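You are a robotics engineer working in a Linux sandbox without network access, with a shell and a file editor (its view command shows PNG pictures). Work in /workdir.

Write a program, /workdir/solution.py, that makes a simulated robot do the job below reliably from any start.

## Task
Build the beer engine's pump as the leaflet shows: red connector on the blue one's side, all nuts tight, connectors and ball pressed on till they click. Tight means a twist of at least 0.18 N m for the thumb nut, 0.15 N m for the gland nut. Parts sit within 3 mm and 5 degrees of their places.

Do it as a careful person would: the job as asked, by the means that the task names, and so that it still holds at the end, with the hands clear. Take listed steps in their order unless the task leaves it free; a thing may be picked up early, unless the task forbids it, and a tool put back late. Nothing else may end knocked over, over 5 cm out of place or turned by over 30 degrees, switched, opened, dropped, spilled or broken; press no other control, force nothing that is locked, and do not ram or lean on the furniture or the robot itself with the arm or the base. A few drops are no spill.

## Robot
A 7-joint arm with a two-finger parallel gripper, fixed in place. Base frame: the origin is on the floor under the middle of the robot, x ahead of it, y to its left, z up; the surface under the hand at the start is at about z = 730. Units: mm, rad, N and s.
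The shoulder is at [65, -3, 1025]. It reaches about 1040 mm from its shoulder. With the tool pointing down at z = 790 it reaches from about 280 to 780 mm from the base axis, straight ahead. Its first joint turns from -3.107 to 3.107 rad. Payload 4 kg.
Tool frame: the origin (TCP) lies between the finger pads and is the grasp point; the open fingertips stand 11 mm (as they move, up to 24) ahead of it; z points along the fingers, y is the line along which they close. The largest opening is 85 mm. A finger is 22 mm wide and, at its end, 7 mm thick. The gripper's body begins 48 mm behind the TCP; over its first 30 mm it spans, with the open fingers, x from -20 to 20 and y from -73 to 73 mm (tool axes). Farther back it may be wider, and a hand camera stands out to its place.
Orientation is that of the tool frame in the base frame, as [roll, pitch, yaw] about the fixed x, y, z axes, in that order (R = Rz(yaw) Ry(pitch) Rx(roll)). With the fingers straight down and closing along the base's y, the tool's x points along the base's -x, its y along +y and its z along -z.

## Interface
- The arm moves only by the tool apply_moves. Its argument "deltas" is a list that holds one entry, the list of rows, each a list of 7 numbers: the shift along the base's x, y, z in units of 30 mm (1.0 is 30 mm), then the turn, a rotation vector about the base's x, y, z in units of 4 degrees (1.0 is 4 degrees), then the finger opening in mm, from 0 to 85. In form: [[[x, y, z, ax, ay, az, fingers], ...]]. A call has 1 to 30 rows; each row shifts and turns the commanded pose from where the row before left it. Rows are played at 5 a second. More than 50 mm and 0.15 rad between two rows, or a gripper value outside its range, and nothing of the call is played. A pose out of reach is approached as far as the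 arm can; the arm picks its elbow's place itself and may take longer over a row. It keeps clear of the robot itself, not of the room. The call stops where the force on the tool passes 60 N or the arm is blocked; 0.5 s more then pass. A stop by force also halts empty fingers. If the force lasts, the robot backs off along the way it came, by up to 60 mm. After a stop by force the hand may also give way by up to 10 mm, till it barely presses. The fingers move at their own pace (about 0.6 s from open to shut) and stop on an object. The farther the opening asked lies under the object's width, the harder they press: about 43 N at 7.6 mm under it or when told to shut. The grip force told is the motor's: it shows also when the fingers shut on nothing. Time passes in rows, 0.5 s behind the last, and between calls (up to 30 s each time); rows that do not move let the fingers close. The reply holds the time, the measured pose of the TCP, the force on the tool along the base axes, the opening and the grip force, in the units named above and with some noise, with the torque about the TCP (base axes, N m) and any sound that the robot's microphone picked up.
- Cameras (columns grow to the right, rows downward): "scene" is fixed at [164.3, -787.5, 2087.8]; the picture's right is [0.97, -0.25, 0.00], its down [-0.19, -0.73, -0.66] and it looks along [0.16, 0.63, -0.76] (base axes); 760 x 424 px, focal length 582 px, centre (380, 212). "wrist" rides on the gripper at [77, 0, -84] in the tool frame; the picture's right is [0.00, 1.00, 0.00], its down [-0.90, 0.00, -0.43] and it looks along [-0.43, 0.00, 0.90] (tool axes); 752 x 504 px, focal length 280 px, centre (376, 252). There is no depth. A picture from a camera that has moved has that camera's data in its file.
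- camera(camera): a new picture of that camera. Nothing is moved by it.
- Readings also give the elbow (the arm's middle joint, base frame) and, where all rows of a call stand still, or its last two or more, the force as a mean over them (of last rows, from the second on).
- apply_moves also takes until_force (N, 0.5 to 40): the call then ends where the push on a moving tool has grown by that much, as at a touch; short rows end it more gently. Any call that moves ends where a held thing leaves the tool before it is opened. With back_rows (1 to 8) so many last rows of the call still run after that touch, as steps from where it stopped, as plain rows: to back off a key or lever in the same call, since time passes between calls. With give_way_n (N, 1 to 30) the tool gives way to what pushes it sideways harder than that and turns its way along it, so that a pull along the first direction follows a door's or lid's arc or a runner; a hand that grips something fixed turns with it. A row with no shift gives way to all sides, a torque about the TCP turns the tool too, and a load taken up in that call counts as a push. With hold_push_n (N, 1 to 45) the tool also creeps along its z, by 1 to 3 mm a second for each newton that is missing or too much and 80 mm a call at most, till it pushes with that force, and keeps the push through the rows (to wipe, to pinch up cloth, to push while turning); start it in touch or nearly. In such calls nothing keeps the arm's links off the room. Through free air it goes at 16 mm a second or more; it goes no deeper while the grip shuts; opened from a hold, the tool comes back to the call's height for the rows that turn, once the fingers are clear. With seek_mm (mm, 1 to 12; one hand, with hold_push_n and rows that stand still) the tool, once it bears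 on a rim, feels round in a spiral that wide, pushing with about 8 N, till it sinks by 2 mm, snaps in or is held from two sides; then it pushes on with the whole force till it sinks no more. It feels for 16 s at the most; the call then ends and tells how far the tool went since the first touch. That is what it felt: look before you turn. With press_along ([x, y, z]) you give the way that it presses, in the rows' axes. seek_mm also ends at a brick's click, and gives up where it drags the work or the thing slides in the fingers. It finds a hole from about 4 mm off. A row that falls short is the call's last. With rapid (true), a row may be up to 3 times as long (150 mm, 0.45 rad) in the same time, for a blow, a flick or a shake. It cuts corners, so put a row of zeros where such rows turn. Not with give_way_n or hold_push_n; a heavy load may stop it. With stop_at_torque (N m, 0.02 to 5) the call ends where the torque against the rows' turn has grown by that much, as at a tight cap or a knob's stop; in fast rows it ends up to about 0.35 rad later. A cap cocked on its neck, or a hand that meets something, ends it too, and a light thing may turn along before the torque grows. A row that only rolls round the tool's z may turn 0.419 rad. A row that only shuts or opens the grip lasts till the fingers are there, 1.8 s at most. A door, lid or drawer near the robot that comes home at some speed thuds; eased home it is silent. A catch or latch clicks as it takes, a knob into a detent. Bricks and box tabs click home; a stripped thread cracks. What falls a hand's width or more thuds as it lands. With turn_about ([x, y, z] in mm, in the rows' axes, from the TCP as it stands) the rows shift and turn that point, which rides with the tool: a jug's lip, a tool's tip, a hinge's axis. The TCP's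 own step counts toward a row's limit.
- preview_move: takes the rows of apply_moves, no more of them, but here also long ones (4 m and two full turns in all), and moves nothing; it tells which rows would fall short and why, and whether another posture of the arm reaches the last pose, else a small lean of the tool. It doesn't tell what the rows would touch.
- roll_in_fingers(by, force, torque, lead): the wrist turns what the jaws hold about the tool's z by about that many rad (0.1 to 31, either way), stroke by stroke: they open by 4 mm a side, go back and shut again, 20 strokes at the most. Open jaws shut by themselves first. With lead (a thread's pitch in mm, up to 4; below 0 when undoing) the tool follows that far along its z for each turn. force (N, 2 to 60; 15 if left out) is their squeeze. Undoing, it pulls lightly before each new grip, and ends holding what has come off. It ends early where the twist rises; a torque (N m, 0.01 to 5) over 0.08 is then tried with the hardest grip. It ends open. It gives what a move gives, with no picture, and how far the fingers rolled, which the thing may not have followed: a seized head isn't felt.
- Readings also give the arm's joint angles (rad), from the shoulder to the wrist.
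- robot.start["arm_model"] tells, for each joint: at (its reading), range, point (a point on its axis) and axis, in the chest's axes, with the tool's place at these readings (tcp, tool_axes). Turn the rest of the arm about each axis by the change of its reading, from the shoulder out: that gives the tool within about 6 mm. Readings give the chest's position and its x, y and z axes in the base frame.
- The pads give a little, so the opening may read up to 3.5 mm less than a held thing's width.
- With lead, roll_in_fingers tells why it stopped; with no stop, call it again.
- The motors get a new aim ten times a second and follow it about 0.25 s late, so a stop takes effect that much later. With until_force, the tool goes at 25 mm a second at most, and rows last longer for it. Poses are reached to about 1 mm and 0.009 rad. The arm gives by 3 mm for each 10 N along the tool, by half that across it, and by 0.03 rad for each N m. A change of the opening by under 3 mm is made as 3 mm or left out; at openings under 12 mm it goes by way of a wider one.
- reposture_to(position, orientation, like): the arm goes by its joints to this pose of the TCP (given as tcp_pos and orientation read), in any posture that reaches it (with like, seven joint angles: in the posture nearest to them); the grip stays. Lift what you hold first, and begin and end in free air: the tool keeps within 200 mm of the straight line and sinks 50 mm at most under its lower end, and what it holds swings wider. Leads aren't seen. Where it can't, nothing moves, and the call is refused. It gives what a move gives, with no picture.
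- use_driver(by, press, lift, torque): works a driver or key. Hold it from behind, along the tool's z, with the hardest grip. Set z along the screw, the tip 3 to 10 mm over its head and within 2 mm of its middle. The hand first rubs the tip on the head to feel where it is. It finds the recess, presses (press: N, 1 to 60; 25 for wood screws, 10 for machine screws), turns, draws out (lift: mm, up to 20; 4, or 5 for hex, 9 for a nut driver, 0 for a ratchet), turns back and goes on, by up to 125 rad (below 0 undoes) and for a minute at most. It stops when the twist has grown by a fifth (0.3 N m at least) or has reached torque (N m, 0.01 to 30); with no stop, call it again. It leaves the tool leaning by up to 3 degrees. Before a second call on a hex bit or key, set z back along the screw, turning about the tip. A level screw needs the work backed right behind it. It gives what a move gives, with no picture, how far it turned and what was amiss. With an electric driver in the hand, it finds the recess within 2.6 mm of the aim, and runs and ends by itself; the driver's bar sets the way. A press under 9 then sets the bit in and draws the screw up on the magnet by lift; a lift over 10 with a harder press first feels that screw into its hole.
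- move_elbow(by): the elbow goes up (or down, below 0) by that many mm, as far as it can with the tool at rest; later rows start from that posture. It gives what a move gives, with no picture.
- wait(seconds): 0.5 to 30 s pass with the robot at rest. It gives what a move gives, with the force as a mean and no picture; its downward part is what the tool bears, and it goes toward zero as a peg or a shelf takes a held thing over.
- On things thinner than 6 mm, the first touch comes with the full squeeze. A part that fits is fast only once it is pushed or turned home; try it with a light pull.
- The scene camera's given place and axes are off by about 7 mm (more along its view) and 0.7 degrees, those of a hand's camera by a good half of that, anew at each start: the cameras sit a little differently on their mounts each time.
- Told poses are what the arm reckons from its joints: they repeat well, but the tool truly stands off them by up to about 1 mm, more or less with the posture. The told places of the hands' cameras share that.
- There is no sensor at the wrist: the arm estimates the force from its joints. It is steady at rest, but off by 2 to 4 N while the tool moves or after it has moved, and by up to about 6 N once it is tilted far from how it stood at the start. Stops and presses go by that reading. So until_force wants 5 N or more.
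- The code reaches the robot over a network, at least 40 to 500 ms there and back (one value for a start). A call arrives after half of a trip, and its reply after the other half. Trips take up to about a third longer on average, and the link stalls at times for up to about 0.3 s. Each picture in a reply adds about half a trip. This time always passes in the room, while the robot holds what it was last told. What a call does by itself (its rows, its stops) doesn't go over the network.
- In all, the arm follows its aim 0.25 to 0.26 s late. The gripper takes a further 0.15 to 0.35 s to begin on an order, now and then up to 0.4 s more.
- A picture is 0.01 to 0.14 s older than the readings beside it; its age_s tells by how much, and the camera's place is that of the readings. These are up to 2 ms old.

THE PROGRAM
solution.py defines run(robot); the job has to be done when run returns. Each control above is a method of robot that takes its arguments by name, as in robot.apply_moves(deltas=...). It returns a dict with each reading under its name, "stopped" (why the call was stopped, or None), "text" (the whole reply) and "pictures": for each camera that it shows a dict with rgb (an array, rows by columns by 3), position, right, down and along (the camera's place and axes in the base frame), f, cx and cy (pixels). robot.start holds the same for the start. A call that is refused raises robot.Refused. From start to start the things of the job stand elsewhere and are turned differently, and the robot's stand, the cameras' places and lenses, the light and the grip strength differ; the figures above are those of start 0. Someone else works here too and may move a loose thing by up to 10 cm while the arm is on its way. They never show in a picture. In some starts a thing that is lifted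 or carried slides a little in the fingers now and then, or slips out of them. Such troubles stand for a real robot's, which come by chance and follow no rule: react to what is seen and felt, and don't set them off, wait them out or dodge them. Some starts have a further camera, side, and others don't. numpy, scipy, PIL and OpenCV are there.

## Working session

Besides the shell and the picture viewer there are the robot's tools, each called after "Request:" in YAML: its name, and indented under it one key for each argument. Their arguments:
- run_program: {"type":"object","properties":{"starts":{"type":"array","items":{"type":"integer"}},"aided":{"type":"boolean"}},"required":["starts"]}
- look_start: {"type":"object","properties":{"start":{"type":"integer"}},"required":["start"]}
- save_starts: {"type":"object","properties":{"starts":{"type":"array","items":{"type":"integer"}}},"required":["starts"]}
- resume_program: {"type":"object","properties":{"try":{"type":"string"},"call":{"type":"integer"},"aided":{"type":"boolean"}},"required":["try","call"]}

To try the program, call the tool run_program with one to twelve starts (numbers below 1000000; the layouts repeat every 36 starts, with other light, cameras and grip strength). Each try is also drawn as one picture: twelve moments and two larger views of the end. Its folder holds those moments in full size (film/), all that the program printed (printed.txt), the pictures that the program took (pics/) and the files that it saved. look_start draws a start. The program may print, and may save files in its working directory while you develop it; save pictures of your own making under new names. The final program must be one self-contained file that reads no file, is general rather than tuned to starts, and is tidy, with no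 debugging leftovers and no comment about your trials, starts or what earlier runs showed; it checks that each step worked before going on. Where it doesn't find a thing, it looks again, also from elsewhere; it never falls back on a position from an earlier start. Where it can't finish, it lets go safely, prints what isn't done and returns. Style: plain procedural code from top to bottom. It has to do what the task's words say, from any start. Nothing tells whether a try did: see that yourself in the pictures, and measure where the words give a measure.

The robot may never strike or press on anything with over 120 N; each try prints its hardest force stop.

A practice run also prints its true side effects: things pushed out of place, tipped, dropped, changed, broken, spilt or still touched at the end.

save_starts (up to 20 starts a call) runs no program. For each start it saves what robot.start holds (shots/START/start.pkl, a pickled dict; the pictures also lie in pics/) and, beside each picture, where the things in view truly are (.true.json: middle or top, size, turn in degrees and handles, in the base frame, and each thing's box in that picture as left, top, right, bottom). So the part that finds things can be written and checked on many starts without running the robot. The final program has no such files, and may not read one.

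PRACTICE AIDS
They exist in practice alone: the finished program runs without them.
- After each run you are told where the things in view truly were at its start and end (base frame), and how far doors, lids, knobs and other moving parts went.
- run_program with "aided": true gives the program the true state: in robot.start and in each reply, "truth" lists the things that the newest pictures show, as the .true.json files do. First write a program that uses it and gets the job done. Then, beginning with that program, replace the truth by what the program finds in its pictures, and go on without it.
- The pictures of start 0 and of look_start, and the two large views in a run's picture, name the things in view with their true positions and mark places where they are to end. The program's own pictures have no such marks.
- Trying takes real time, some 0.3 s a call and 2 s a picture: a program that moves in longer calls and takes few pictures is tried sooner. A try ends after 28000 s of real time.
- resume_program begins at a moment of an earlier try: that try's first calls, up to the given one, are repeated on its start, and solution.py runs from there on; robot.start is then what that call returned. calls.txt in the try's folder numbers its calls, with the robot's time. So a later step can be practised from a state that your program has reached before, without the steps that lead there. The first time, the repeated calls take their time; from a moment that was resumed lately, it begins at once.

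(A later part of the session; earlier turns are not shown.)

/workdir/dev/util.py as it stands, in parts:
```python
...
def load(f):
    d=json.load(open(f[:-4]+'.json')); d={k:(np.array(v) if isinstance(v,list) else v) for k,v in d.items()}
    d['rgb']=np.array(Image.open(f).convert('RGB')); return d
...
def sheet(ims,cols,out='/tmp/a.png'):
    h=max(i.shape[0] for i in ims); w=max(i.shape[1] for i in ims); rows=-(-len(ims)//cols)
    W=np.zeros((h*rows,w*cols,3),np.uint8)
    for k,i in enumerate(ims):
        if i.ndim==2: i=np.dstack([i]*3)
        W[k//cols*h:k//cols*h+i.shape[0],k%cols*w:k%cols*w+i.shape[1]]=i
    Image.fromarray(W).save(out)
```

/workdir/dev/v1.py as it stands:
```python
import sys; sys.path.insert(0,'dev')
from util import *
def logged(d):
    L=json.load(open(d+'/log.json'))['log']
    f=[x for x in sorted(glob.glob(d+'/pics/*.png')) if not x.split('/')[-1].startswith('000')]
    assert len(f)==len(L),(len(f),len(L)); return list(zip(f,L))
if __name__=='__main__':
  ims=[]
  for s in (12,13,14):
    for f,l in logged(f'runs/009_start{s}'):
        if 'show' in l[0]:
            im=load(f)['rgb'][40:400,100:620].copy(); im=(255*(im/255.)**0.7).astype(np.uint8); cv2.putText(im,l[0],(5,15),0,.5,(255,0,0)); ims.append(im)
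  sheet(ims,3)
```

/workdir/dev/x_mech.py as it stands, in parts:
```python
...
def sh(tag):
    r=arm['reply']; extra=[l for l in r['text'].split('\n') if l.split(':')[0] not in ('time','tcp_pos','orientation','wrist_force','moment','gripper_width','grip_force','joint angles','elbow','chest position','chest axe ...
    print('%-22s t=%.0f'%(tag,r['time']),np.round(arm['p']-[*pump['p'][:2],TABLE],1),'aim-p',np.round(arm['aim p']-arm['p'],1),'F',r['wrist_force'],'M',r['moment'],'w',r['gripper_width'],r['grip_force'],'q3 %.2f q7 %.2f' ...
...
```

Request:
run_program:
  starts: [3,10]
  aided: true

```text
start 3: the program ran to its end; ended at 232 s after 199 calls; force stops 0; side effects: eng block is still touched; picture: runs/013_start3/film.png
truly, at the start (base frame, mm): pump base middle [490.0, -41.0, 808.0], turned -99.0 degrees; foot valve middle [582.0, -153.0, 743.0], turned -107.0 degrees; bottom seal middle [344.0, 151.0, 734.0], turned 150.0 degrees; pump barrel middle [515.0, 268.0, 777.0], turned 51.0 degrees; piston middle [366.0, 404.0, 810.0], turned -130.0 degrees; flap valve middle [552.0, 108.0, 736.0], turned 111.0 degrees; top seal middle [662.0, 390.0, 734.0], turned -172.0 degrees; top block middle [389.0, -313.0, 747.0], turned 9.0 degrees; gland seal middle [317.0, -203.0, 734.0], turned 27.0 degrees; thumb nut middle [291.0, -73.0, 737.0], turned -15.0 degrees; thumb nut middle [308.0, 51.0, 737.0], turned 129.0 degrees; thumb nut middle [622.0, -228.0, 737.0], turned 156.0 degrees; thumb nut middle [288.0, -282.0, 737.0], turned -106.0 degrees; gland nut middle [736.0, -283.0, 741.0], turned 62.0 degrees; rod ball middle [621.0, -146.0, 739.0], turned -6.0 degrees; inlet connector middle [546.0, -207.0, 739.0], turned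 -125.0 degrees
truly, at the end (base frame, mm): pump base middle [490.0, -41.0, 808.0], turned -99.0 degrees; top block middle [389.0, -313.0, 768.0], turned 9.0 degrees; gland seal middle [317.0, -203.0, 734.0], turned 27.0 degrees; thumb nut middle [291.0, -73.0, 737.0], turned -15.0 degrees; thumb nut middle [308.0, 51.0, 737.0], turned 129.0 degrees; thumb nut middle [622.0, -228.0, 737.0], turned 156.0 degrees; thumb nut middle [288.0, -282.0, 737.0], turned -106.0 degrees; gland nut middle [736.0, -283.0, 741.0], turned 62.0 degrees; rod ball middle [621.0, -146.0, 739.0], turned -6.0 degrees; inlet connector middle [546.0, -207.0, 739.0], turned -125.0 degrees; outlet connector middle [528.0, -401.0, 739.0], turned -55.0 degrees

start 10: the program ran to its end; ended at 466 s after 227 calls; force stops 0; side effects: none; picture: runs/013_start10/film.png
truly, at the start (base frame, mm): pump base middle [508.0, -57.0, 808.0], turned 19.0 degrees; foot valve middle [374.0, -81.0, 743.0], turned -80.0 degrees; bottom seal middle [352.0, 119.0, 734.0], turned 53.0 degrees; pump barrel middle [431.0, 271.0, 777.0], turned 2.0 degrees; piston middle [534.0, 397.0, 810.0], turned 127.0 degrees; flap valve middle [447.0, 136.0, 736.0], turned 30.0 degrees; top seal middle [405.0, 407.0, 734.0], turned -157.0 degrees; top block middle [557.0, -278.0, 747.0], turned 128.0 degrees; gland seal middle [534.0, 82.0, 734.0], turned -26.0 degrees; thumb nut middle [322.0, 19.0, 737.0], turned -14.0 degrees; thumb nut middle [312.0, -106.0, 737.0], turned 93.0 degrees; thumb nut middle [436.0, -263.0, 737.0], turned -77.0 degrees; thumb nut middle [566.0, -462.0, 737.0], turned 19.0 degrees; gland nut middle [309.0, -188.0, 741.0], turned -92.0 degrees; rod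 ball middle [627.0, -417.0, 739.0], turned 158.0 degrees; inlet connector middle [390.0, -369.0, 739.0], turned 44.0 degrees
truly, at the end (base frame, mm): pump base middle [508.0, -57.0, 808.0], turned 19.0 degrees; bottom seal middle [501.0, -40.0, 760.0], turned 54.0 degrees; pump barrel middle [501.0, -40.0, 811.0], turned -18.0 degrees; piston middle [501.0, -41.0, 851.0], turned 107.0 degrees; flap valve middle [501.0, -41.0, 799.0], turned 38.0 degrees; top block middle [501.0, -40.0, 871.0], turned 19.0 degrees; gland seal middle [534.0, 82.0, 734.0], turned -26.0 degrees; thumb nut middle [527.0, 10.0, 882.0], turned 26.0 degrees; thumb nut middle [312.0, -106.0, 737.0], turned 93.0 degrees; thumb nut middle [436.0, -263.0, 737.0], turned -77.0 degrees; thumb nut middle [566.0, -462.0, 737.0], turned 19.0 degrees; gland nut middle [309.0, -188.0, 741.0], turned -92.0 degrees; rod ball middle [627.0, -417.0, 739.0], turned 158.0 degrees; inlet connector middle [390.0, -369.0, 739.0], turned 44.0 degrees; outlet connector middle [380.0, -301.0, 739.0], turned 18.0 degrees; leaflet middle [748.0, 31.0, 863.0], turned -86.0 degrees
```

```bash
cd /workdir; cut -c1-260 runs/013_start3/out.txt
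```

```text
True
survey                 t=14 [ -65.1 -276.5  330.2] aim-p [-0.  -0.8 -0.2] F [0.1, -0.8, 1.5] M [0.33, 0.05, 0.12] w 85.2 0.0 q3 0.27 q7 0.08 ['out of reach, approached as far as the arm can: row 1']
survey                 t=17 [ 49.3  -5.9 329.6] aim-p [0.  1.1 0.4] F [-0.3, -1.1, 3.1] M [0.28, 0.13, -0.01] w 85.2 0.0 q3 0.01 q7 0.01 ["joints allow a turn about the tool's z of: [3.142, -4.014]"]
survey                 t=21 [-10.  284.1 330.2] aim-p [-0.1  0.6 -0.2] F [-0.6, -0.4, 2.2] M [-0.02, 0.0, -0.03] w 85.2 0.1 q3 -0.26 q7 -0.07 ['out of reach, approached as far as the arm can: row 1']
survey                 t=25 [ 49.7  -4.5 330.1] aim-p [-0.4 -0.3 -0.1] F [-1.1, -1.0, 1.0] M [0.32, -0.11, -0.11] w 85.2 0.0 q3 0.01 q7 0.01 ["joints allow a turn about the tool's z of: [3.142, -4.014]"]
['bottom seal', 'flap valve', 'foot valve', 'gland nut', 'gland seal', 'inlet connector', 'piston', 'pump barrel', 'rod ball', 'thumb nut 1', 'thumb nut 2', 'thumb nut 3', 'thumb nut 4', 'top block', 'top seal']
foot valve grip gap 12 t=36 [  73.5 -108.9   41.8] aim-p [-0.1 -0.7 -0.3] F [-1.2, 0.2, 2.5] M [0.04, -0.35, 0.08] w 16.0 42.2 q3 0.01 q7 0.29 ['mean force: [-1.21, 0.17, 2.22]', "joints allow a turn about the tool's z of: [4.014, -3.491]"]
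 lifted                t=37 [  73.1 -108.7   61.5] aim-p [ 0.3 -0.9  0. ] F [-0.7, -0.1, 0.3] M [0.04, -0.17, 0.02] w 16.0 42.2 q3 0.01 q7 0.29 ["joints allow a turn about the tool's z of: [4.014, -3.491]"]
  carry foot valve (np.float64(0.8245520850721668), 0.8840246150504072, np.float64(-0.15707963267948966))
 over                  t=41 [  0.3   0.4 204.5] aim-p [-0.3 -0.4 -0.2] F [-1.0, 0.1, 2.9] M [0.08, -0.36, 0.0] w 16.0 41.9 q3 0.02 q7 -0.05 ["joints allow a turn about the tool's z of: [4.014, -4.189]"]
   TRUE foot valve [ 0.1 -0.3] z [162. 190.] size [16.0, 16.0, 27.0] tilt 1 yaw rel -17 base [508.3 -43.9] -99
   TRUE foot valve [-0.8 -0.4] z [43. 70.] size [16.0, 16.0, 27.0] tilt 1 yaw rel -17 base [508.3 -43.9] -99
 down to 15: 26.5      t=49 [ 0.3  0.6 67.8] aim-p [0. 0. 0.] F [0.2, -0.2, 4.4] M [0.19, 0.12, 0.04] w 16.0 42.0 q3 0.02 q7 -0.04 ["joints allow a turn about the tool's z of: [4.014, -4.014]", "stopped in row 8: the force on the tool changed by as much as was
 released              t=50 [ 0.3  0.6 67.8] aim-p [0. 0. 0.] F [0.2, -0.1, 4.0] M [0.2, 0.08, 0.04] w 26.4 0.0 q3 0.02 q7 -0.04 ['mean force: [0.19, -0.1, 4.12]', "joints allow a turn about the tool's z of: [4.014, -4.014]"]
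   TRUE foot valve [ 0.1 -0.3] z [26. 53.] size [16.0, 16.0, 27.0] tilt 0 yaw rel -17 base [508.3 -43.9] -99
   TRUE foot valve [ 0.1 -0.3] z [26. 53.] size [16.0, 16.0, 27.0] tilt 0 yaw rel -17 base [508.3 -43.9] -99
bottom seal grip gap 50 t=64 [-176.9  217.5   26.5] aim-p [-0.   0.2  0. ] F [-1.7, -0.3, 2.1] M [0.11, -0.29, -0.06] w 9.2 41.8 q3 -0.11 q7 -0.28 ['mean force: [-1.84, -0.46, 2.14]', "joints allow a turn about the tool's z of: [4.189, -4.363]"]
 lifted                t=65 [-177.3  217.9   46.4] aim-p [ 0.4 -0.2  0.1] F [-0.9, 0.8, 0.5] M [0.0, -0.06, -0.17] w 9.2 41.3 q3 -0.14 q7 -0.27 ["joints allow a turn about the tool's z of: [4.189, -4.363]"]
  carry bottom seal (np.float64(-0.07320784992519735), -0.013735319946956981, np.float64(-0.15707963267948966))
 over                  t=70 [  4.3  25.  194.9] aim-p [-0.3  0.4 -0.1] F [-0.8, 0.5, 2.5] M [0.05, -0.17, 0.11] w 9.2 41.8 q3 0.01 q7 -0.10 ["joints allow a turn about the tool's z of: [4.014, -4.189]"]
   TRUE bottom seal [-1.   0.6] z [169. 177.] size [58.0, 58.0, 8.0] tilt 0 yaw rel 210 base [508.3 -43.9] -99
   TRUE bottom seal [-1.   0.6] z [46. 54.] size [58.0, 58.0, 8.0] tilt 0 yaw rel 210 base [508.3 -43.9] -99
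 down to 30: 45.0      t=77 [ 3.4 25.2 72. ] aim-p [0. 0. 0.] F [-1.6, 0.9, -0.4] M [-0.11, -0.26, 0.0] w 9.2 41.3 q3 0.01 q7 -0.09 ["joints allow a turn about the tool's z of: [3.84, -4.189]", "stopped in row 3: the force on the tool changed by as much as was
 released              t=78 [ 4.4 25.2 72. ] aim-p [-1.  0.  0.] F [-2.1, 1.3, -0.9] M [-0.16, -0.36, -0.03] w 16.0 0.1 q3 0.01 q7 -0.09 ['mean force: [-1.92, 1.32, -0.8]', "joints allow a turn about the tool's z of: [3.84, -4.189]"]
   TRUE bottom seal [ 0.3 -1.2] z [26. 34.] size [58.0, 58.0, 8.0] tilt 0 yaw rel 215 base [508.3 -43.9] -99
   TRUE bottom seal [ 0.3 -1.2] z [26. 34.] size [58.0, 58.0, 8.0] tilt 0 yaw rel 215 base [508.3 -43.9] -99
pump barrel grip gap 99 t=91 [  7.3 312.5  86. ] aim-p [-0.9  0.  -0.3] F [-2.9, -0.2, 0.8] M [0.01, -0.63, -0.01] w 50.8 41.2 q3 -0.16 q7 -0.12 ['mean force: [-2.01, 0.0, 1.18]', "joints allow a turn about the tool's z of: [3.84, -3.84]"]
 lifted                t=92 [  7.  312.2 105.8] aim-p [-0.6  0.3 -0.1] F [-0.6, 0.8, -0.8] M [-0.15, -0.23, -0.05] w 50.8 41.3 q3 -0.16 q7 -0.11 ["joints allow a turn about the tool's z of: [3.84, -3.84]"]
  carry pump barrel (np.float64(11.94052747002176), 15.891941871985457, np.float64(-0.15707963267948966))
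 over                  t=97 [  0.6  -0.3 253.1] aim-p [-0.6  0.3 -0.3] F [-1.3, 0.6, 0.8] M [-0.13, -0.2, 0.05] w 50.8 41.6 q3 0.04 q7 -0.04 ["joints allow a turn about the tool's z of: [4.014, -4.189]"]
   TRUE pump barrel [ 1.1 -0.1] z [167. 263.] size [51.0, 51.0, 95.0] tilt 1 yaw rel 111 base [508.3 -43.9] -99
   TRUE pump barrel [-0.7 -1.4] z [ 45. 140.] size [51.0, 51.0, 95.0] tilt 0 yaw rel 111 base [508.3 -43.9] -99
 down to 20: 34.3      t=105 [ -0.1   0.7 120.1] aim-p [0. 0. 0.] F [-1.2, -1.3, 2.5] M [0.19, -0.33, 0.17] w 50.8 41.7 q3 0.03 q7 -0.03 ["joints allow a turn about the tool's z of: [4.014, -4.014]", "stopped in row 7: the force on the tool changed by as much 
 released              t=106 [ -0.1   0.6 120. ] aim-p [0.  0.1 0.1] F [-1.3, -1.1, 1.4] M [0.09, -0.28, 0.14] w 62.0 0.0 q3 0.03 q7 -0.03 ['mean force: [-1.36, -1.15, 1.75]', "joints allow a turn about the tool's z of: [4.014, -4.014]"]
   TRUE pump barrel [-0.7 -1.4] z [ 34. 129.] size [51.0, 51.0, 95.0] tilt 0 yaw rel 111 base [508.3 -43.9] -99
   TRUE pump barrel [-0.7 -1.4] z [ 34. 129.] size [51.0, 51.0, 95.0] tilt 0 yaw rel 111 base [508.3 -43.9] -99
piston grip gap 99     t=120 [-142.   447.4  147. ] aim-p [-0.3  1.7 -0.7] F [-1.6, -0.2, 4.0] M [0.16, -0.24, 0.05] w 10.0 41.9 q3 -0.27 q7 -0.21 ['mean force: [-1.36, -0.15, 3.93]', "joints allow a turn about the tool's z of: [3.84, -3.84]"]
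 lifted                t=122 [-142.   447.3  167.1] aim-p [-0.3  1.8 -0.8] F [-0.9, 0.6, -0.8] M [0.03, -0.27, -0.16] w 10.0 41.4 q3 -0.28 q7 -0.20 ["joints allow a turn about the tool's z of: [3.84, -3.84]"]
  carry piston (np.float64(11.94052747002176), 31.016527827389208, np.float64(-0.15707963267948966))
 over                  t=128 [  0.1  -0.5 312.7] aim-p [-0.1  0.5  0.6] F [-0.6, 0.3, 0.4] M [-0.06, -0.21, -0.09] w 10.0 41.6 q3 0.07 q7 -0.04 ["joints allow a turn about the tool's z of: [3.84, -4.014]"]
   TRUE piston [ 1.1 -0.1] z [166. 325.] size [42.0, 42.0, 160.0] tilt 0 yaw rel 270 base [508.3 -43.9] -99
   TRUE piston [ 0.1 -0.3] z [132. 291.] size [42.0, 42.0, 160.0] tilt 0 yaw rel 270 base [508.3 -43.9] -99
 down to 100: 99.9     t=136 [ -0.5   0.1 246.2] aim-p [0.3 0.6 0.3] F [-1.9, 1.4, 1.0] M [-0.16, -0.34, 0.07] w 10.0 41.9 q3 0.07 q7 -0.03 ["joints allow a turn about the tool's z of: [4.014, -4.189]"]
 down to 25: 42.0      t=139 [ -0.6   0.1 188.3] aim-p [0. 0. 0.] F [-0.7, 0.7, 2.8] M [-0.11, -0.05, 0.02] w 10.0 41.3 q3 0.06 q7 -0.02 ["joints allow a turn about the tool's z of: [4.014, -4.189]", "stopped in row 14: the force on the tool changed by as much
 released              t=140 [ -0.5   0.1 188.3] aim-p [-0.1  0.   0. ] F [-0.2, 0.7, 2.2] M [-0.1, -0.09, 0.01] w 30.0 0.0 q3 0.06 q7 -0.02 ['mean force: [-0.29, 0.64, 2.31]', "joints allow a turn about the tool's z of: [4.014, -4.189]"]
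   TRUE piston [ 0.3 -1.2] z [ 41. 200.] size [42.0, 42.0, 160.0] tilt 0 yaw rel 271 base [508.3 -43.9] -99
   TRUE piston [ 0.3 -1.2] z [ 41. 200.] size [42.0, 42.0, 160.0] tilt 0 yaw rel 271 base [508.3 -43.9] -99
flap valve grip gap 46 t=153 [ 43.4 152.   29.1] aim-p [-0.1  1.3 -0.1] F [-0.3, 1.5, 0.4] M [-0.19, -0.21, 0.02] w 15.2 7.7 q3 -0.03 q7 -0.08 ['mean force: [0.3, 0.39, 1.1]', "joints allow a turn about the tool's z of: [3.84, -4.014]"]
 lifted                t=154 [ 43.4 152.   48.4] aim-p [-0.1  1.3  0.6] F [-0.6, -0.4, -0.4] M [0.08, -0.24, -0.09] w 14.8 7.3 q3 -0.04 q7 -0.08 ["joints allow a turn about the tool's z of: [3.84, -4.014]"]
  carry flap valve (np.float64(7.144554349535278), 7.204026879513519, np.float64(-0.15707963267948966))
 over                  t=159 [  0.7  -0.2 242.4] aim-p [-0.7  0.2  1.3] F [0.4, 0.2, 1.4] M [-0.1, 0.02, 0.05] w 14.8 8.1 q3 0.06 q7 -0.04 ["joints allow a turn about the tool's z of: [4.014, -4.189]"]
   TRUE flap valve [-0.   0.7] z [213. 225.] size [35.0, 35.0, 12.0] tilt 0 yaw rel 192 base [508.3 -43.9] -99
   TRUE flap valve [ 0.3 -1.2] z [203. 216.] size [35.0, 35.0, 12.0] tilt 0 yaw rel 192 base [508.3 -43.9] -99
 down to 145: 144.0    t=167 [ -1.3   0.4 172.7] aim-p [-0.7  0.1  2.2] F [-0.8, 1.4, 3.1] M [-0.2, -0.12, 0.1] w 21.2 42.1 q3 0.06 q7 -0.02 ["joints allow a turn about the tool's z of: [4.014, -4.189]"]
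 released              t=168 [ -1.4   0.4 172.7] aim-p [-0.6  0.1  2.2] F [-0.8, 1.5, 3.2] M [-0.23, -0.12, 0.07] w 30.4 0.1 q3 0.06 q7 -0.02 ['mean force: [-0.78, 1.54, 3.15]', "joints allow a turn about the tool's z of: [4.014, -4.189]"]
   TRUE flap valve [ 0.5 -2.2] z [63. 75.] size [35.0, 35.0, 12.0] tilt 0 yaw rel 200 base [508.3 -43.9] -99
   TRUE flap valve [ 0.5 -2.2] z [63. 75.] size [35.0, 35.0, 12.0] tilt 0 yaw rel 200 base [508.3 -43.9] -99
FETCH top seal 717.2893418976752 0.2 (np.float64(12.0), np.float64(47.45185336092459), np.float64(0.5748556425673587))
top seal grip gap 47   t=182 [139.3 455.6  29.5] aim-p [-0.9  0.2  1.2] F [-2.0, -0.2, 1.3] M [-0.02, -0.27, -0.13] w 9.2 42.0 q3 -0.09 q7 -0.10 ['mean force: [-0.82, -0.1, 1.55]', "joints allow a turn about the tool's z of: [3.491, -3.491]"]
 lifted                t=183 [138.7 455.6  48.7] aim-p [-0.3  0.2  2. ] F [-0.1, -0.4, -1.9] M [0.08, -0.1, -0.03] w 7.5 42.0 q3 -0.10 q7 -0.09 ["joints allow a turn about the tool's z of: [3.316, -3.491]"]
 put down              t=187 [ 79.5 425.4  32.9] aim-p [-0.5 -1.4 -4.4] F [-5.2, -0.8, 10.0] M [0.12, -0.38, 0.03] w 7.2 42.0 q3 -0.08 q7 -0.14 ["joints allow a turn about the tool's z of: [3.665, -3.84]"]
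   staged [602.05 358.72 730.  ] {'name': 'top seal', 'centre': [600.0, 358.0, 734.0], 'size': [60.0, 60.0, 9.0], 'yaw': -179.0, 'tilt': 0, 'foot_top_z': [730.0, 739.0]}
0.6 1 (np.float64(-3.571790663903541), -3.4948648414053585, np.float64(6.1086523819801535))
0.6 -1 (np.float64(-3.5717906639035517), -3.494864841405369, np.float64(6.1086523819801535))
0.7 1 (np.float64(-2.2468790030352856), -1.9954202553376703, np.float64(5.934119456780721))
0.7 -1 (np.float64(-2.093027358038921), -1.9954202553376716, np.float64(0.0))
0.8 1 (np.float64(-2.949227484008267), -1.9996370355129187, np.float64(5.235987755982989))
0.8 -1 (np.float64(-2.949227484008241), -1.999637035512893, np.float64(5.235987755982989))
top seal grip gap 33   t=198 [ 70.6 418.8  27.6] aim-p [-1.3  0.8  2.5] F [0.1, -1.0, 3.3] M [0.04, 0.24, 0.15] w 7.2 41.9 q3 0.21 q7 -0.30 ['mean force: [-0.14, -0.65, 3.09]', "joints allow a turn about the tool's z of: [5.411, -5.585]"]
 lifted                t=199 [ 69.9 419.1  47.7] aim-p [-0.6  0.5  2.4] F [-0.9, -0.6, 1.1] M [0.01, -0.01, -0.07] w 7.2 41.5 q3 0.21 q7 -0.30 ["joints allow a turn about the tool's z of: [5.411, -5.76]"]
  carry top seal (np.float64(-3.2417565095012653), -2.99029776180365, np.float64(5.934119456780721))
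 over                  t=206 [ -0.6  27.3 244. ] aim-p [-0.5  0.8  2.2] F [0.7, -1.6, 2.2] M [0.18, 0.13, 0.13] w 7.2 41.9 q3 1.10 q7 -1.28 ["joints allow a turn about the tool's z of: [3.84, -4.712]"]
   TRUE top seal [-0.4 -3.4] z [216. 226.] size [60.0, 60.0, 9.0] tilt 1 yaw rel 224 base [508.3 -43.9] -99
   TRUE top seal [-1.4 -3.5] z [133. 142.] size [60.0, 60.0, 9.0] tilt 0 yaw rel 224 base [508.3 -43.9] -99
 down to 115: 127.4    t=213 [  0.   28.2 155.5] aim-p [0. 0. 0.] F [0.9, -2.4, 1.4] M [0.17, 0.16, 0.18] w 7.2 41.7 q3 1.16 q7 -1.30 ["joints allow a turn about the tool's z of: [3.665, -5.061]", "stopped in row 4: the force on the tool changed by as much as 
 released              t=214 [ -0.9  28.5 155.4] aim-p [ 0.9 -0.3  0.1] F [0.8, -1.9, 1.9] M [0.14, 0.22, 0.13] w 16.0 0.0 q3 1.14 q7 -1.31 ['mean force: [0.86, -2.01, 1.58]', "joints allow a turn about the tool's z of: [3.665, -5.061]"]
   TRUE top seal [-1.4 -3.5] z [121. 140.] size [60.0, 60.0, 9.0] tilt 8 yaw rel 224 base [508.3 -43.9] -99
   TRUE top seal [-1.4 -3.5] z [121. 140.] size [60.0, 60.0, 9.0] tilt 8 yaw rel 224 base [508.3 -43.9] -99
top block grip gap 57  t=231 [-119.1 -269.1   48.4] aim-p [ 0.8  0.1 -0.8] F [-0.5, 0.8, 1.9] M [-0.16, -0.05, 0.05] w 24.1 41.8 q3 0.26 q7 -0.40 ['mean force: [-0.5, 0.93, 1.85]', "joints allow a turn about the tool's z of: [3.316, -4.712]"]
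 lifted                t=232 [-118.9 -268.9   68.4] aim-p [ 0.6 -0.1 -0.8] F [-1.5, 1.1, -2.3] M [-0.09, -0.36, -0.12] w 24.1 41.8 q3 0.28 q7 -0.41 ["joints allow a turn about the tool's z of: [3.316, -4.712]"]
  carry top block None
Traceback (most recent call last):
  File "solution.py", line 439, in run
    for f in (s_foot,s_bseal,s_barrel,s_piston,s_flap,s_tseal,s_block): f()
                                                                        ~^^
  File "solution.py", line 421, in s_block
    R=carry((on_pump(0,0,122),top+12-122),[pump['yaw']-arm['part yaw']],n); c=about_z(-pump['yaw'])@(things['piston']['p']-pump['p'])
  File "solution.py", line 390, in carry
    R=hand_axes(b[2],arm['lean']); p=X[0]-R@arm['hold']; travel(p+UP*X[1],R,load=arm['load']); sh(' over'); pic(n+' over'); rel(n)
                ~^^^
TypeError: 'NoneType' object is not subscriptable
```

```bash
cd /workdir; sed -e "s/\"joints allow[^\"]*\",\? \?//; s/'mean force[^']*',\? \?//" runs/013_start10/out.txt | tail -n +8 | grep -v lifted | cut -c1-420 | sed -n '18,200p'; cat runs/013_start10/calls.txt | tail -30
```

```text
pump barrel grip gap 56 t=96 [-71.3 310.4  86. ] aim-p [-0.2  0.4  0.1] F [1.1, 2.8, 1.5] M [-0.48, 0.18, 0.07] w 50.4 42.8 q3 -0.21 q7 -0.09 []
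  carry pump barrel (np.float64(11.579235334866105), 15.891941871985466, np.float64(0.33161255787892263))
 over                  t=102 [  0.2  -0.7 252. ] aim-p [-0.2  0.7  0.8] F [1.1, 1.2, 0.3] M [-0.33, 0.11, -0.04] w 50.4 42.8 q3 -0.06 q7 0.41 []
   TRUE pump barrel [-0.1 -0.5] z [166. 261.] size [51.0, 51.0, 95.0] tilt 0 yaw rel -38 base [502.  -39.5] 19
   TRUE pump barrel [-0.5 -1.4] z [ 44. 139.] size [51.0, 51.0, 95.0] tilt 0 yaw rel -38 base [502.  -39.5] 19
 down to 20: 34.0      t=111 [ -0.3  -0.9 119.8] aim-p [0. 0. 0.] F [0.3, 1.7, 1.9] M [-0.42, 0.11, -0.01] w 50.4 42.5 q3 -0.05 q7 0.39 ["stopped in row 7: the force on the tool changed by as much as was asked; the commanded pose now lies on the row's line, as far along as the tool got"]
 released              t=112 [ -0.2  -0.8 119.8] aim-p [-0.1 -0.1  0. ] F [1.0, 1.8, 1.3] M [-0.44, 0.02, -0.02] w 62.5 0.0 q3 -0.05 q7 0.39 []
   TRUE pump barrel [-0.5 -1.4] z [ 34. 129.] size [51.0, 51.0, 95.0] tilt 0 yaw rel -38 base [502.  -39.5] 19
   TRUE pump barrel [-0.5 -1.4] z [ 34. 129.] size [51.0, 51.0, 95.0] tilt 0 yaw rel -38 base [502.  -39.5] 19
piston grip gap 99     t=127 [ 32.2 436.9 146. ] aim-p [ 0.3 -0.2  0.3] F [1.3, 0.9, 1.5] M [-0.33, 0.12, -0.03] w 10.1 42.7 q3 -0.15 q7 -0.07 []
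  carry piston (np.float64(11.579235334866105), 31.01652782738918, np.float64(0.33161255787892263))
 over                  t=135 [ -0.1   0.  313.2] aim-p [ 0.1 -0.   0.1] F [0.6, 2.6, -0.6] M [-0.64, 0.06, 0.0] w 10.1 42.9 q3 -0.03 q7 0.41 []
   TRUE piston [-1.1 -0.1] z [167. 327.] size [42.0, 42.0, 160.0] tilt 0 yaw rel 87 base [502.  -39.5] 19
   TRUE piston [-1.1 -0.1] z [133. 293.] size [42.0, 42.0, 160.0] tilt 0 yaw rel 87 base [502.  -39.5] 19
 down to 100: 100.2    t=140 [ -0.3   0.1 246.5] aim-p [ 0.3 -0.1  0.2] F [0.6, 1.9, 1.3] M [-0.35, 0.19, 0.05] w 10.1 42.9 q3 -0.04 q7 0.41 []
 down to 25: 40.5      t=143 [  0.2  -0.1 186.8] aim-p [0. 0. 0.] F [0.7, 1.7, 2.3] M [-0.47, 0.15, -0.08] w 10.1 43.4 q3 -0.03 q7 0.41 ["stopped in row 15: the force on the tool changed by as much as was asked; the commanded pose now lies on the row's line, as far along as the tool got"]
 released              t=145 [ -0.3   0.1 187. ] aim-p [ 0.5 -0.2 -0.2] F [0.8, 1.9, 2.3] M [-0.47, 0.07, -0.08] w 30.1 0.0 q3 -0.04 q7 0.41 []
   TRUE piston [-1.1 -0.1] z [ 41. 200.] size [42.0, 42.0, 160.0] tilt 0 yaw rel 87 base [502.  -39.5] 19
   TRUE piston [-1.1 -0.1] z [ 41. 200.] size [42.0, 42.0, 160.0] tilt 0 yaw rel 87 base [502.  -39.5] 19
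flap valve grip gap 53 t=159 [-54.6 175.9  29.3] aim-p [ 0.6 -0.2  0.3] F [1.7, 1.7, 1.0] M [-0.41, 0.27, 0.03] w 16.4 4.8 q3 -0.08 q7 -0.09 []
  carry flap valve (np.float64(6.783262214379627), 7.2040268795135205, np.float64(0.33161255787892263))
 over                  t=165 [ -0.9   0.1 243. ] aim-p [ 0.9 -0.1  0.7] F [1.4, 1.8, 1.1] M [-0.33, 0.21, 0.13] w 16.4 4.7 q3 -0.04 q7 0.41 []
   TRUE flap valve [-0.8  0.8] z [214. 226.] size [35.0, 35.0, 12.0] tilt 0 yaw rel 12 base [502.  -39.5] 19
   TRUE flap valve [-1.1 -0.1] z [203. 216.] size [35.0, 35.0, 12.0] tilt 1 yaw rel 12 base [502.  -39.5] 19
 down to 145: 142.6    t=175 [ -1.4  -0.5 171.3] aim-p [1.  0.  2.7] F [1.0, 1.2, 0.4] M [-0.35, 0.16, 0.0] w 21.6 28.7 q3 -0.04 q7 0.40 []
 released              t=176 [ -1.1  -0.3 172.7] aim-p [ 0.7 -0.2  1.3] F [1.4, 1.5, 0.4] M [-0.43, 0.19, -0.03] w 30.4 0.0 q3 -0.04 q7 0.40 []
   TRUE flap valve [-1.1 -0.1] z [63. 75.] size [35.0, 35.0, 12.0] tilt 0 yaw rel 18 base [502.  -39.5] 19
   TRUE flap valve [-1.1 -0.1] z [63. 75.] size [35.0, 35.0, 12.0] tilt 0 yaw rel 18 base [502.  -39.5] 19
0.6 1 (np.float64(-3.5802456593498198), -3.4948648414053585, np.float64(6.1086523819801535))
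0.6 -1 (np.float64(-3.580245659349818), -3.4948648414053567, np.float64(6.1086523819801535))
0.7 1 (np.float64(-2.2553339984815644), -1.9954202553376703, np.float64(5.934119456780721))
0.7 -1 (np.float64(-2.2591052877920683), -1.995420255337664, np.float64(0.17453292519943295))
0.8 1 (np.float64(-2.9576824794545438), -1.9996370355129187, np.float64(5.235987755982989))
0.8 -1 (np.float64(-2.957682479454518), -1.999637035512893, np.float64(5.235987755982989))
top seal grip gap 33   t=192 [-83.4 421.7  28.3] aim-p [ 0.1 -0.1  1.4] F [2.0, 0.6, 2.8] M [-0.48, 0.13, 0.13] w 7.6 42.9 q3 -0.08 q7 0.07 []
  carry top seal (np.float64(-3.253982794258047), -2.990297761803643, np.float64(0.17453292519943295))
 over                  t=202 [ -7.  -26.1 243.4] aim-p [ 1.  -1.4  2.8] F [1.4, 0.7, 1.4] M [-0.27, 0.18, 0.04] w 7.6 42.9 q3 -1.11 q7 1.10 []
   TRUE top seal [-4.5  2.1] z [215. 225.] size [60.0, 60.0, 9.0] tilt 1 yaw rel 151 base [502.  -39.5] 19
   TRUE top seal [-3.9  0.8] z [132. 143.] size [60.0, 60.0, 9.0] tilt 1 yaw rel 151 base [502.  -39.5] 19
 down to 115: 129.3    t=209 [ -5.4 -28.  157.3] aim-p [0. 0. 0.] F [0.3, 1.8, 2.3] M [-0.44, 0.05, -0.12] w 7.6 43.1 q3 -1.00 q7 1.12 ["stopped in row 4: the force on the tool changed by as much as was asked; the commanded pose now lies on the row's line, as far along as the tool got"]
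 released              t=210 [ -5.6 -27.9 157.3] aim-p [ 0.2 -0.1  0. ] F [0.3, 1.6, 1.3] M [-0.49, 0.04, -0.12] w 16.4 0.1 q3 -1.00 q7 1.12 []
   TRUE top seal [-3.9  0.8] z [119. 142.] size [60.0, 60.0, 9.0] tilt 11 yaw rel 152 base [502.  -39.5] 19
   TRUE top seal [-3.9  0.8] z [119. 142.] size [60.0, 60.0, 9.0] tilt 11 yaw rel 152 base [502.  -39.5] 19
top block grip gap 69  t=227 [  54.9 -237.6   48.1] aim-p [ 0.1 -0.8  0. ] F [1.0, 1.4, 0.5] M [-0.4, 0.21, -0.07] w 23.9 42.4 q3 0.09 q7 -0.33 []
  carry top block (np.float64(4.483198891057621), 7.2040268795135205, np.float64(3.4732052114687155))
 over                  t=236 [ -0.8   1.1 259.3] aim-p [ 0.8 -1.1  0.7] F [1.6, 1.5, -0.4] M [-0.52, 0.09, -0.04] w 23.9 42.3 q3 0.52 q7 -2.52 []
   TRUE top block [-1.7  1.1] z [211. 247.] size [104.0, 104.0, 35.0] tilt 0 yaw rel 0 base [502.  -39.5] 19
   TRUE top block [-3.3 -0.4] z [203. 238.] size [104.0, 104.0, 35.0] tilt 0 yaw rel 0 base [502.  -39.5] 19
 down to 170: 178.7    t=245 [ -0.9  -0.5 226.7] aim-p [0. 0. 0.] F [2.4, 2.0, -0.2] M [-0.48, 0.19, 0.01] w 23.9 42.3 q3 0.47 q7 -2.51 ["stopped in row 12: the force on the tool changed by as much as was asked; the commanded pose now lies on the row's line, as far along as the tool got"]
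   TRUE top block [-1.1 -0.1] z [151. 187.] size [104.0, 104.0, 35.0] tilt 0 yaw rel 0 base [502.  -39.5] 19
 down to 110: 133.6    t=252 [  1.4   0.2 181.6] aim-p [0. 0. 0.] F [0.5, 2.1, -0.6] M [-0.38, -0.05, 0.1] w 23.9 42.4 q3 0.46 q7 -2.49 ["stopped in row 9: the force on the tool changed by as much as was asked; the commanded pose now lies on the row's line, as far along as the tool got"]
 released              t=253 [  0.2  -0.3 181.8] aim-p [ 1.2  0.5 -0.2] F [0.4, 2.0, 1.6] M [-0.37, 0.01, 0.07] w 40.3 0.1 q3 0.46 q7 -2.49 []
   TRUE top block [-0.1 -0.5] z [130. 171.] size [104.0, 104.0, 35.0] tilt 4 yaw rel 0 base [502.  -39.5] 19
   TRUE top block [-0.1 -0.5] z [130. 171.] size [104.0, 104.0, 35.0] tilt 4 yaw rel 0 base [502.  -39.5] 19
thumb nut 1 grip gap 15 t=271 [-179.9   58.6   30.1] aim-p [ 2.   0.6 -0.1] F [1.5, 1.9, 2.2] M [-0.32, 0.12, 0.05] w 25.2 42.6 q3 0.02 q7 0.01 []
  carry thumb nut 1 (np.float64(5.563277057360388), 6.656007697022915, np.float64(1.117010721276371))
 over                  t=278 [ 22.9  49.9 203.5] aim-p [1.9 0.9 0.3] F [0.5, 2.5, 0.1] M [-0.59, 0.01, -0.02] w 25.2 42.5 q3 -0.08 q7 1.06 []
   TRUE thumb nut 1 [37.9 39.3] z [173. 189.] size [26.0, 26.0, 15.0] tilt 1 yaw rel 31 base [502.  -39.5] 19
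   TRUE thumb nut 1 [40.1 39.6] z [160. 175.] size [26.0, 26.0, 15.0] tilt 1 yaw rel 31 base [502.  -39.5] 19
 down to 140: 150.5    t=285 [ 24.3  49.7 180.3] aim-p [0. 0. 0.] F [-0.8, -0.9, 1.9] M [-0.33, 0.08, 0.01] w 25.2 42.4 q3 -0.08 q7 1.06 ["stopped in row 5: the force on the tool changed by as much as was asked; the commanded pose now lies on the row's line, as far along as the tool got"]
   TRUE thumb nut 1 [39.8 38.7] z [150. 165.] size [26.0, 26.0, 15.0] tilt 0 yaw rel 31 base [502.  -39.5] 19
 roll                  t=350 [ 23.9  49.9 178. ] aim-p [0. 0. 0.] F [0.6, 0.6, 0.7] M [-0.27, 0.09, 0.06] w 38.0 0.0 q3 0.99 q7 -3.07 ['fingers rolled: 17.279', 'strokes: 6']
   TRUE thumb nut 1 [39.8 38.7] z [148. 163.] size [26.0, 26.0, 15.0] tilt 0 yaw rel 120 base [502.  -39.5] 19
 roll                  t=423 [ 24.2  49.5 177.6] aim-p [0. 0. 0.] F [0.9, 2.9, 1.0] M [-0.6, 0.1, -0.01] w 38.3 0.2 q3 1.00 q7 -3.06 ['fingers rolled: 15.708', 'strokes: 6']
   TRUE thumb nut 1 [39.8 38.7] z [145. 160.] size [26.0, 26.0, 15.0] tilt 0 yaw rel -60 base [502.  -39.5] 19
 roll                  t=462 [ 24.3  49.7 176.1] aim-p [0. 0. 0.] F [1.9, 1.0, -0.3] M [-0.28, 0.32, -0.07] w 38.3 0.0 q3 0.39 q7 -1.16 ['fingers rolled: 4.712', 'strokes: 4', 'stopped: the twist at the wrist rose to the torque asked for']
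   TRUE thumb nut 1 [39.8 38.7] z [144. 159.] size [26.0, 26.0, 15.0] tilt 0 yaw rel 7 base [502.  -39.5] 19
 released              t=464 [ 24.2  49.7 176. ] aim-p [0.1 0.  0.1] F [2.0, 1.0, -0.3] M [-0.29, 0.33, -0.08] w 41.2 0.2 q3 0.39 q7 -1.16 []
   TRUE thumb nut 1 [39.8 38.7] z [144. 159.] size [26.0, 26.0, 15.0] tilt 0 yaw rel 7 base [502.  -39.5] 19
   TRUE thumb nut 1 [39.8 38.7] z [144. 159.] size [26.0, 26.0, 15.0] tilt 0 yaw rel 7 base [502.  -39.5] 19
198 265.3 s apply_moves
199 266.2 s apply_moves
200 267.1 s apply_moves
201 268.0 s apply_moves
202 268.9 s apply_moves
203 269.7 s apply_moves
204 271.2 s apply_moves
205 272.5 s apply_moves
206 272.6 s camera
207 277.1 s apply_moves
208 278.0 s apply_moves
209 278.1 s camera
210 279.1 s apply_moves
211 280.0 s apply_moves
212 280.9 s apply_moves
213 281.8 s apply_moves
214 282.7 s apply_moves
215 282.9 s camera
216 284.8 s apply_moves
217 285.0 s camera
218 349.8 s roll_in_fingers
219 350.0 s camera
220 422.9 s roll_in_fingers
221 423.1 s camera
222 461.7 s roll_in_fingers
223 461.9 s camera
224 463.8 s apply_moves
225 463.9 s camera
226 465.5 s apply_moves
227 465.7 s camera
```

View /workdir/runs/013_start10/film.png

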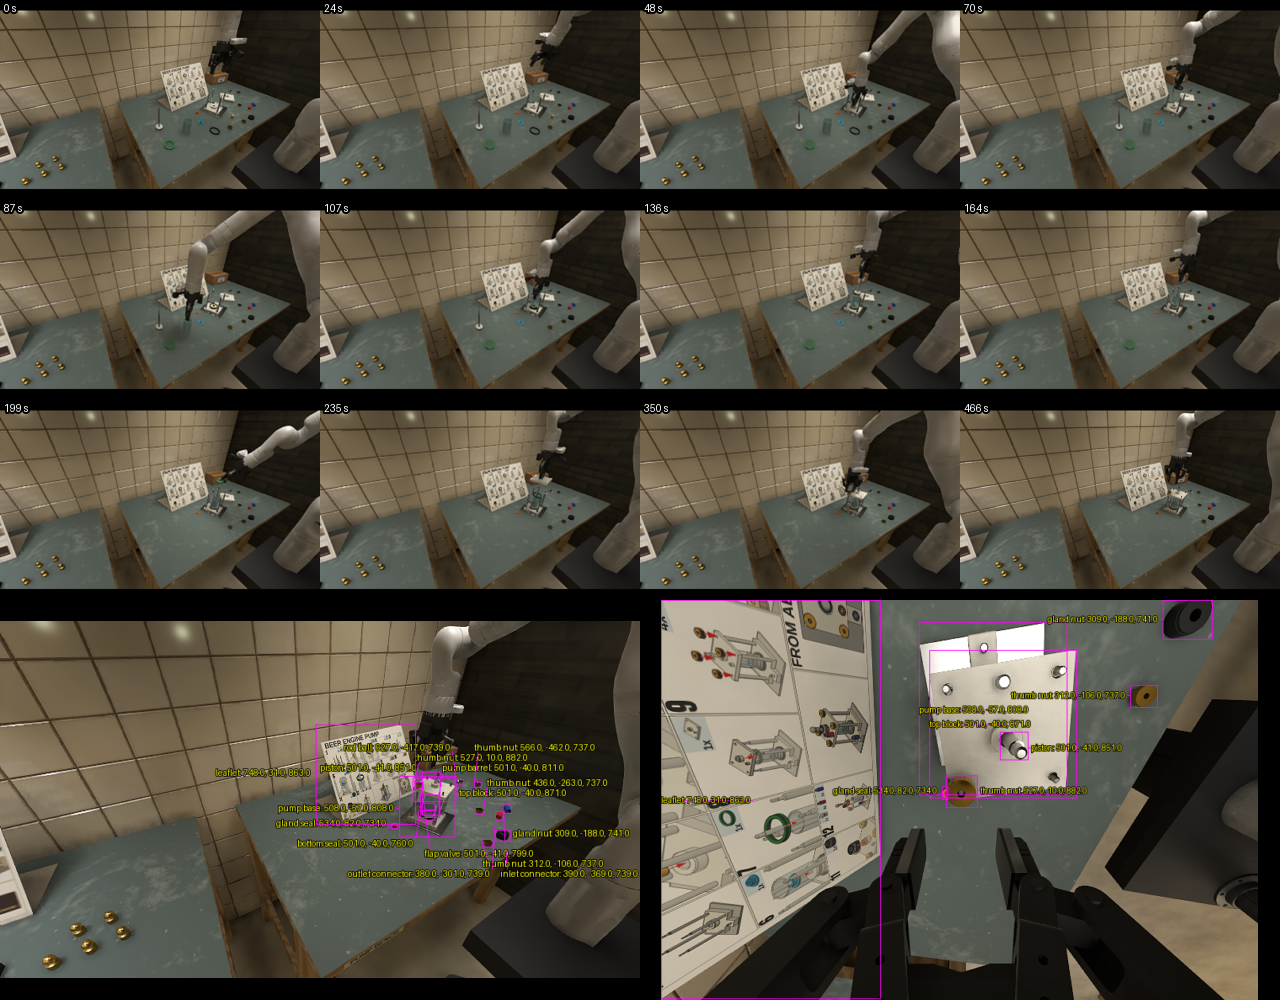

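```bash
cd /workdir; cat > dev/sh.py <<'E'
import sys,re; sys.path.insert(0,'dev')
from util import *
from v1 import logged
# usage: sh.py pattern cols crop(x0,y0,x1,y1) scale dirs...
pat,cols,crop,sc=sys.argv[1],int(sys.argv[2]),[int(v) for v in sys.argv[3].split(',')],float(sys.argv[4])
ims=[]
for d in sys.argv[5:]:
    for f,l in logged(d):
        if re.search(pat,l[0]):
            im=load(f)['rgb'][crop[1]:crop[3],crop[0]:crop[2]]; im=cv2.resize((255*(im/255.)**0.75).astype(np.uint8),None,fx=sc,fy=sc,interpolation=cv2.INTER_CUBIC)
            cv2.putText(im,d.split('start')[-1]+' '+f.split('/')[-1][:4]+l[0],(3,12),0,.42,(255,0,255)); ims.append(im)
print(len(ims)); sheet(ims[:48],cols)
E
python dev/sh.py 'near|after|top seal (held|released)|over' 5 190,70,560,390 1 runs/013_start10
```

```text
27
```

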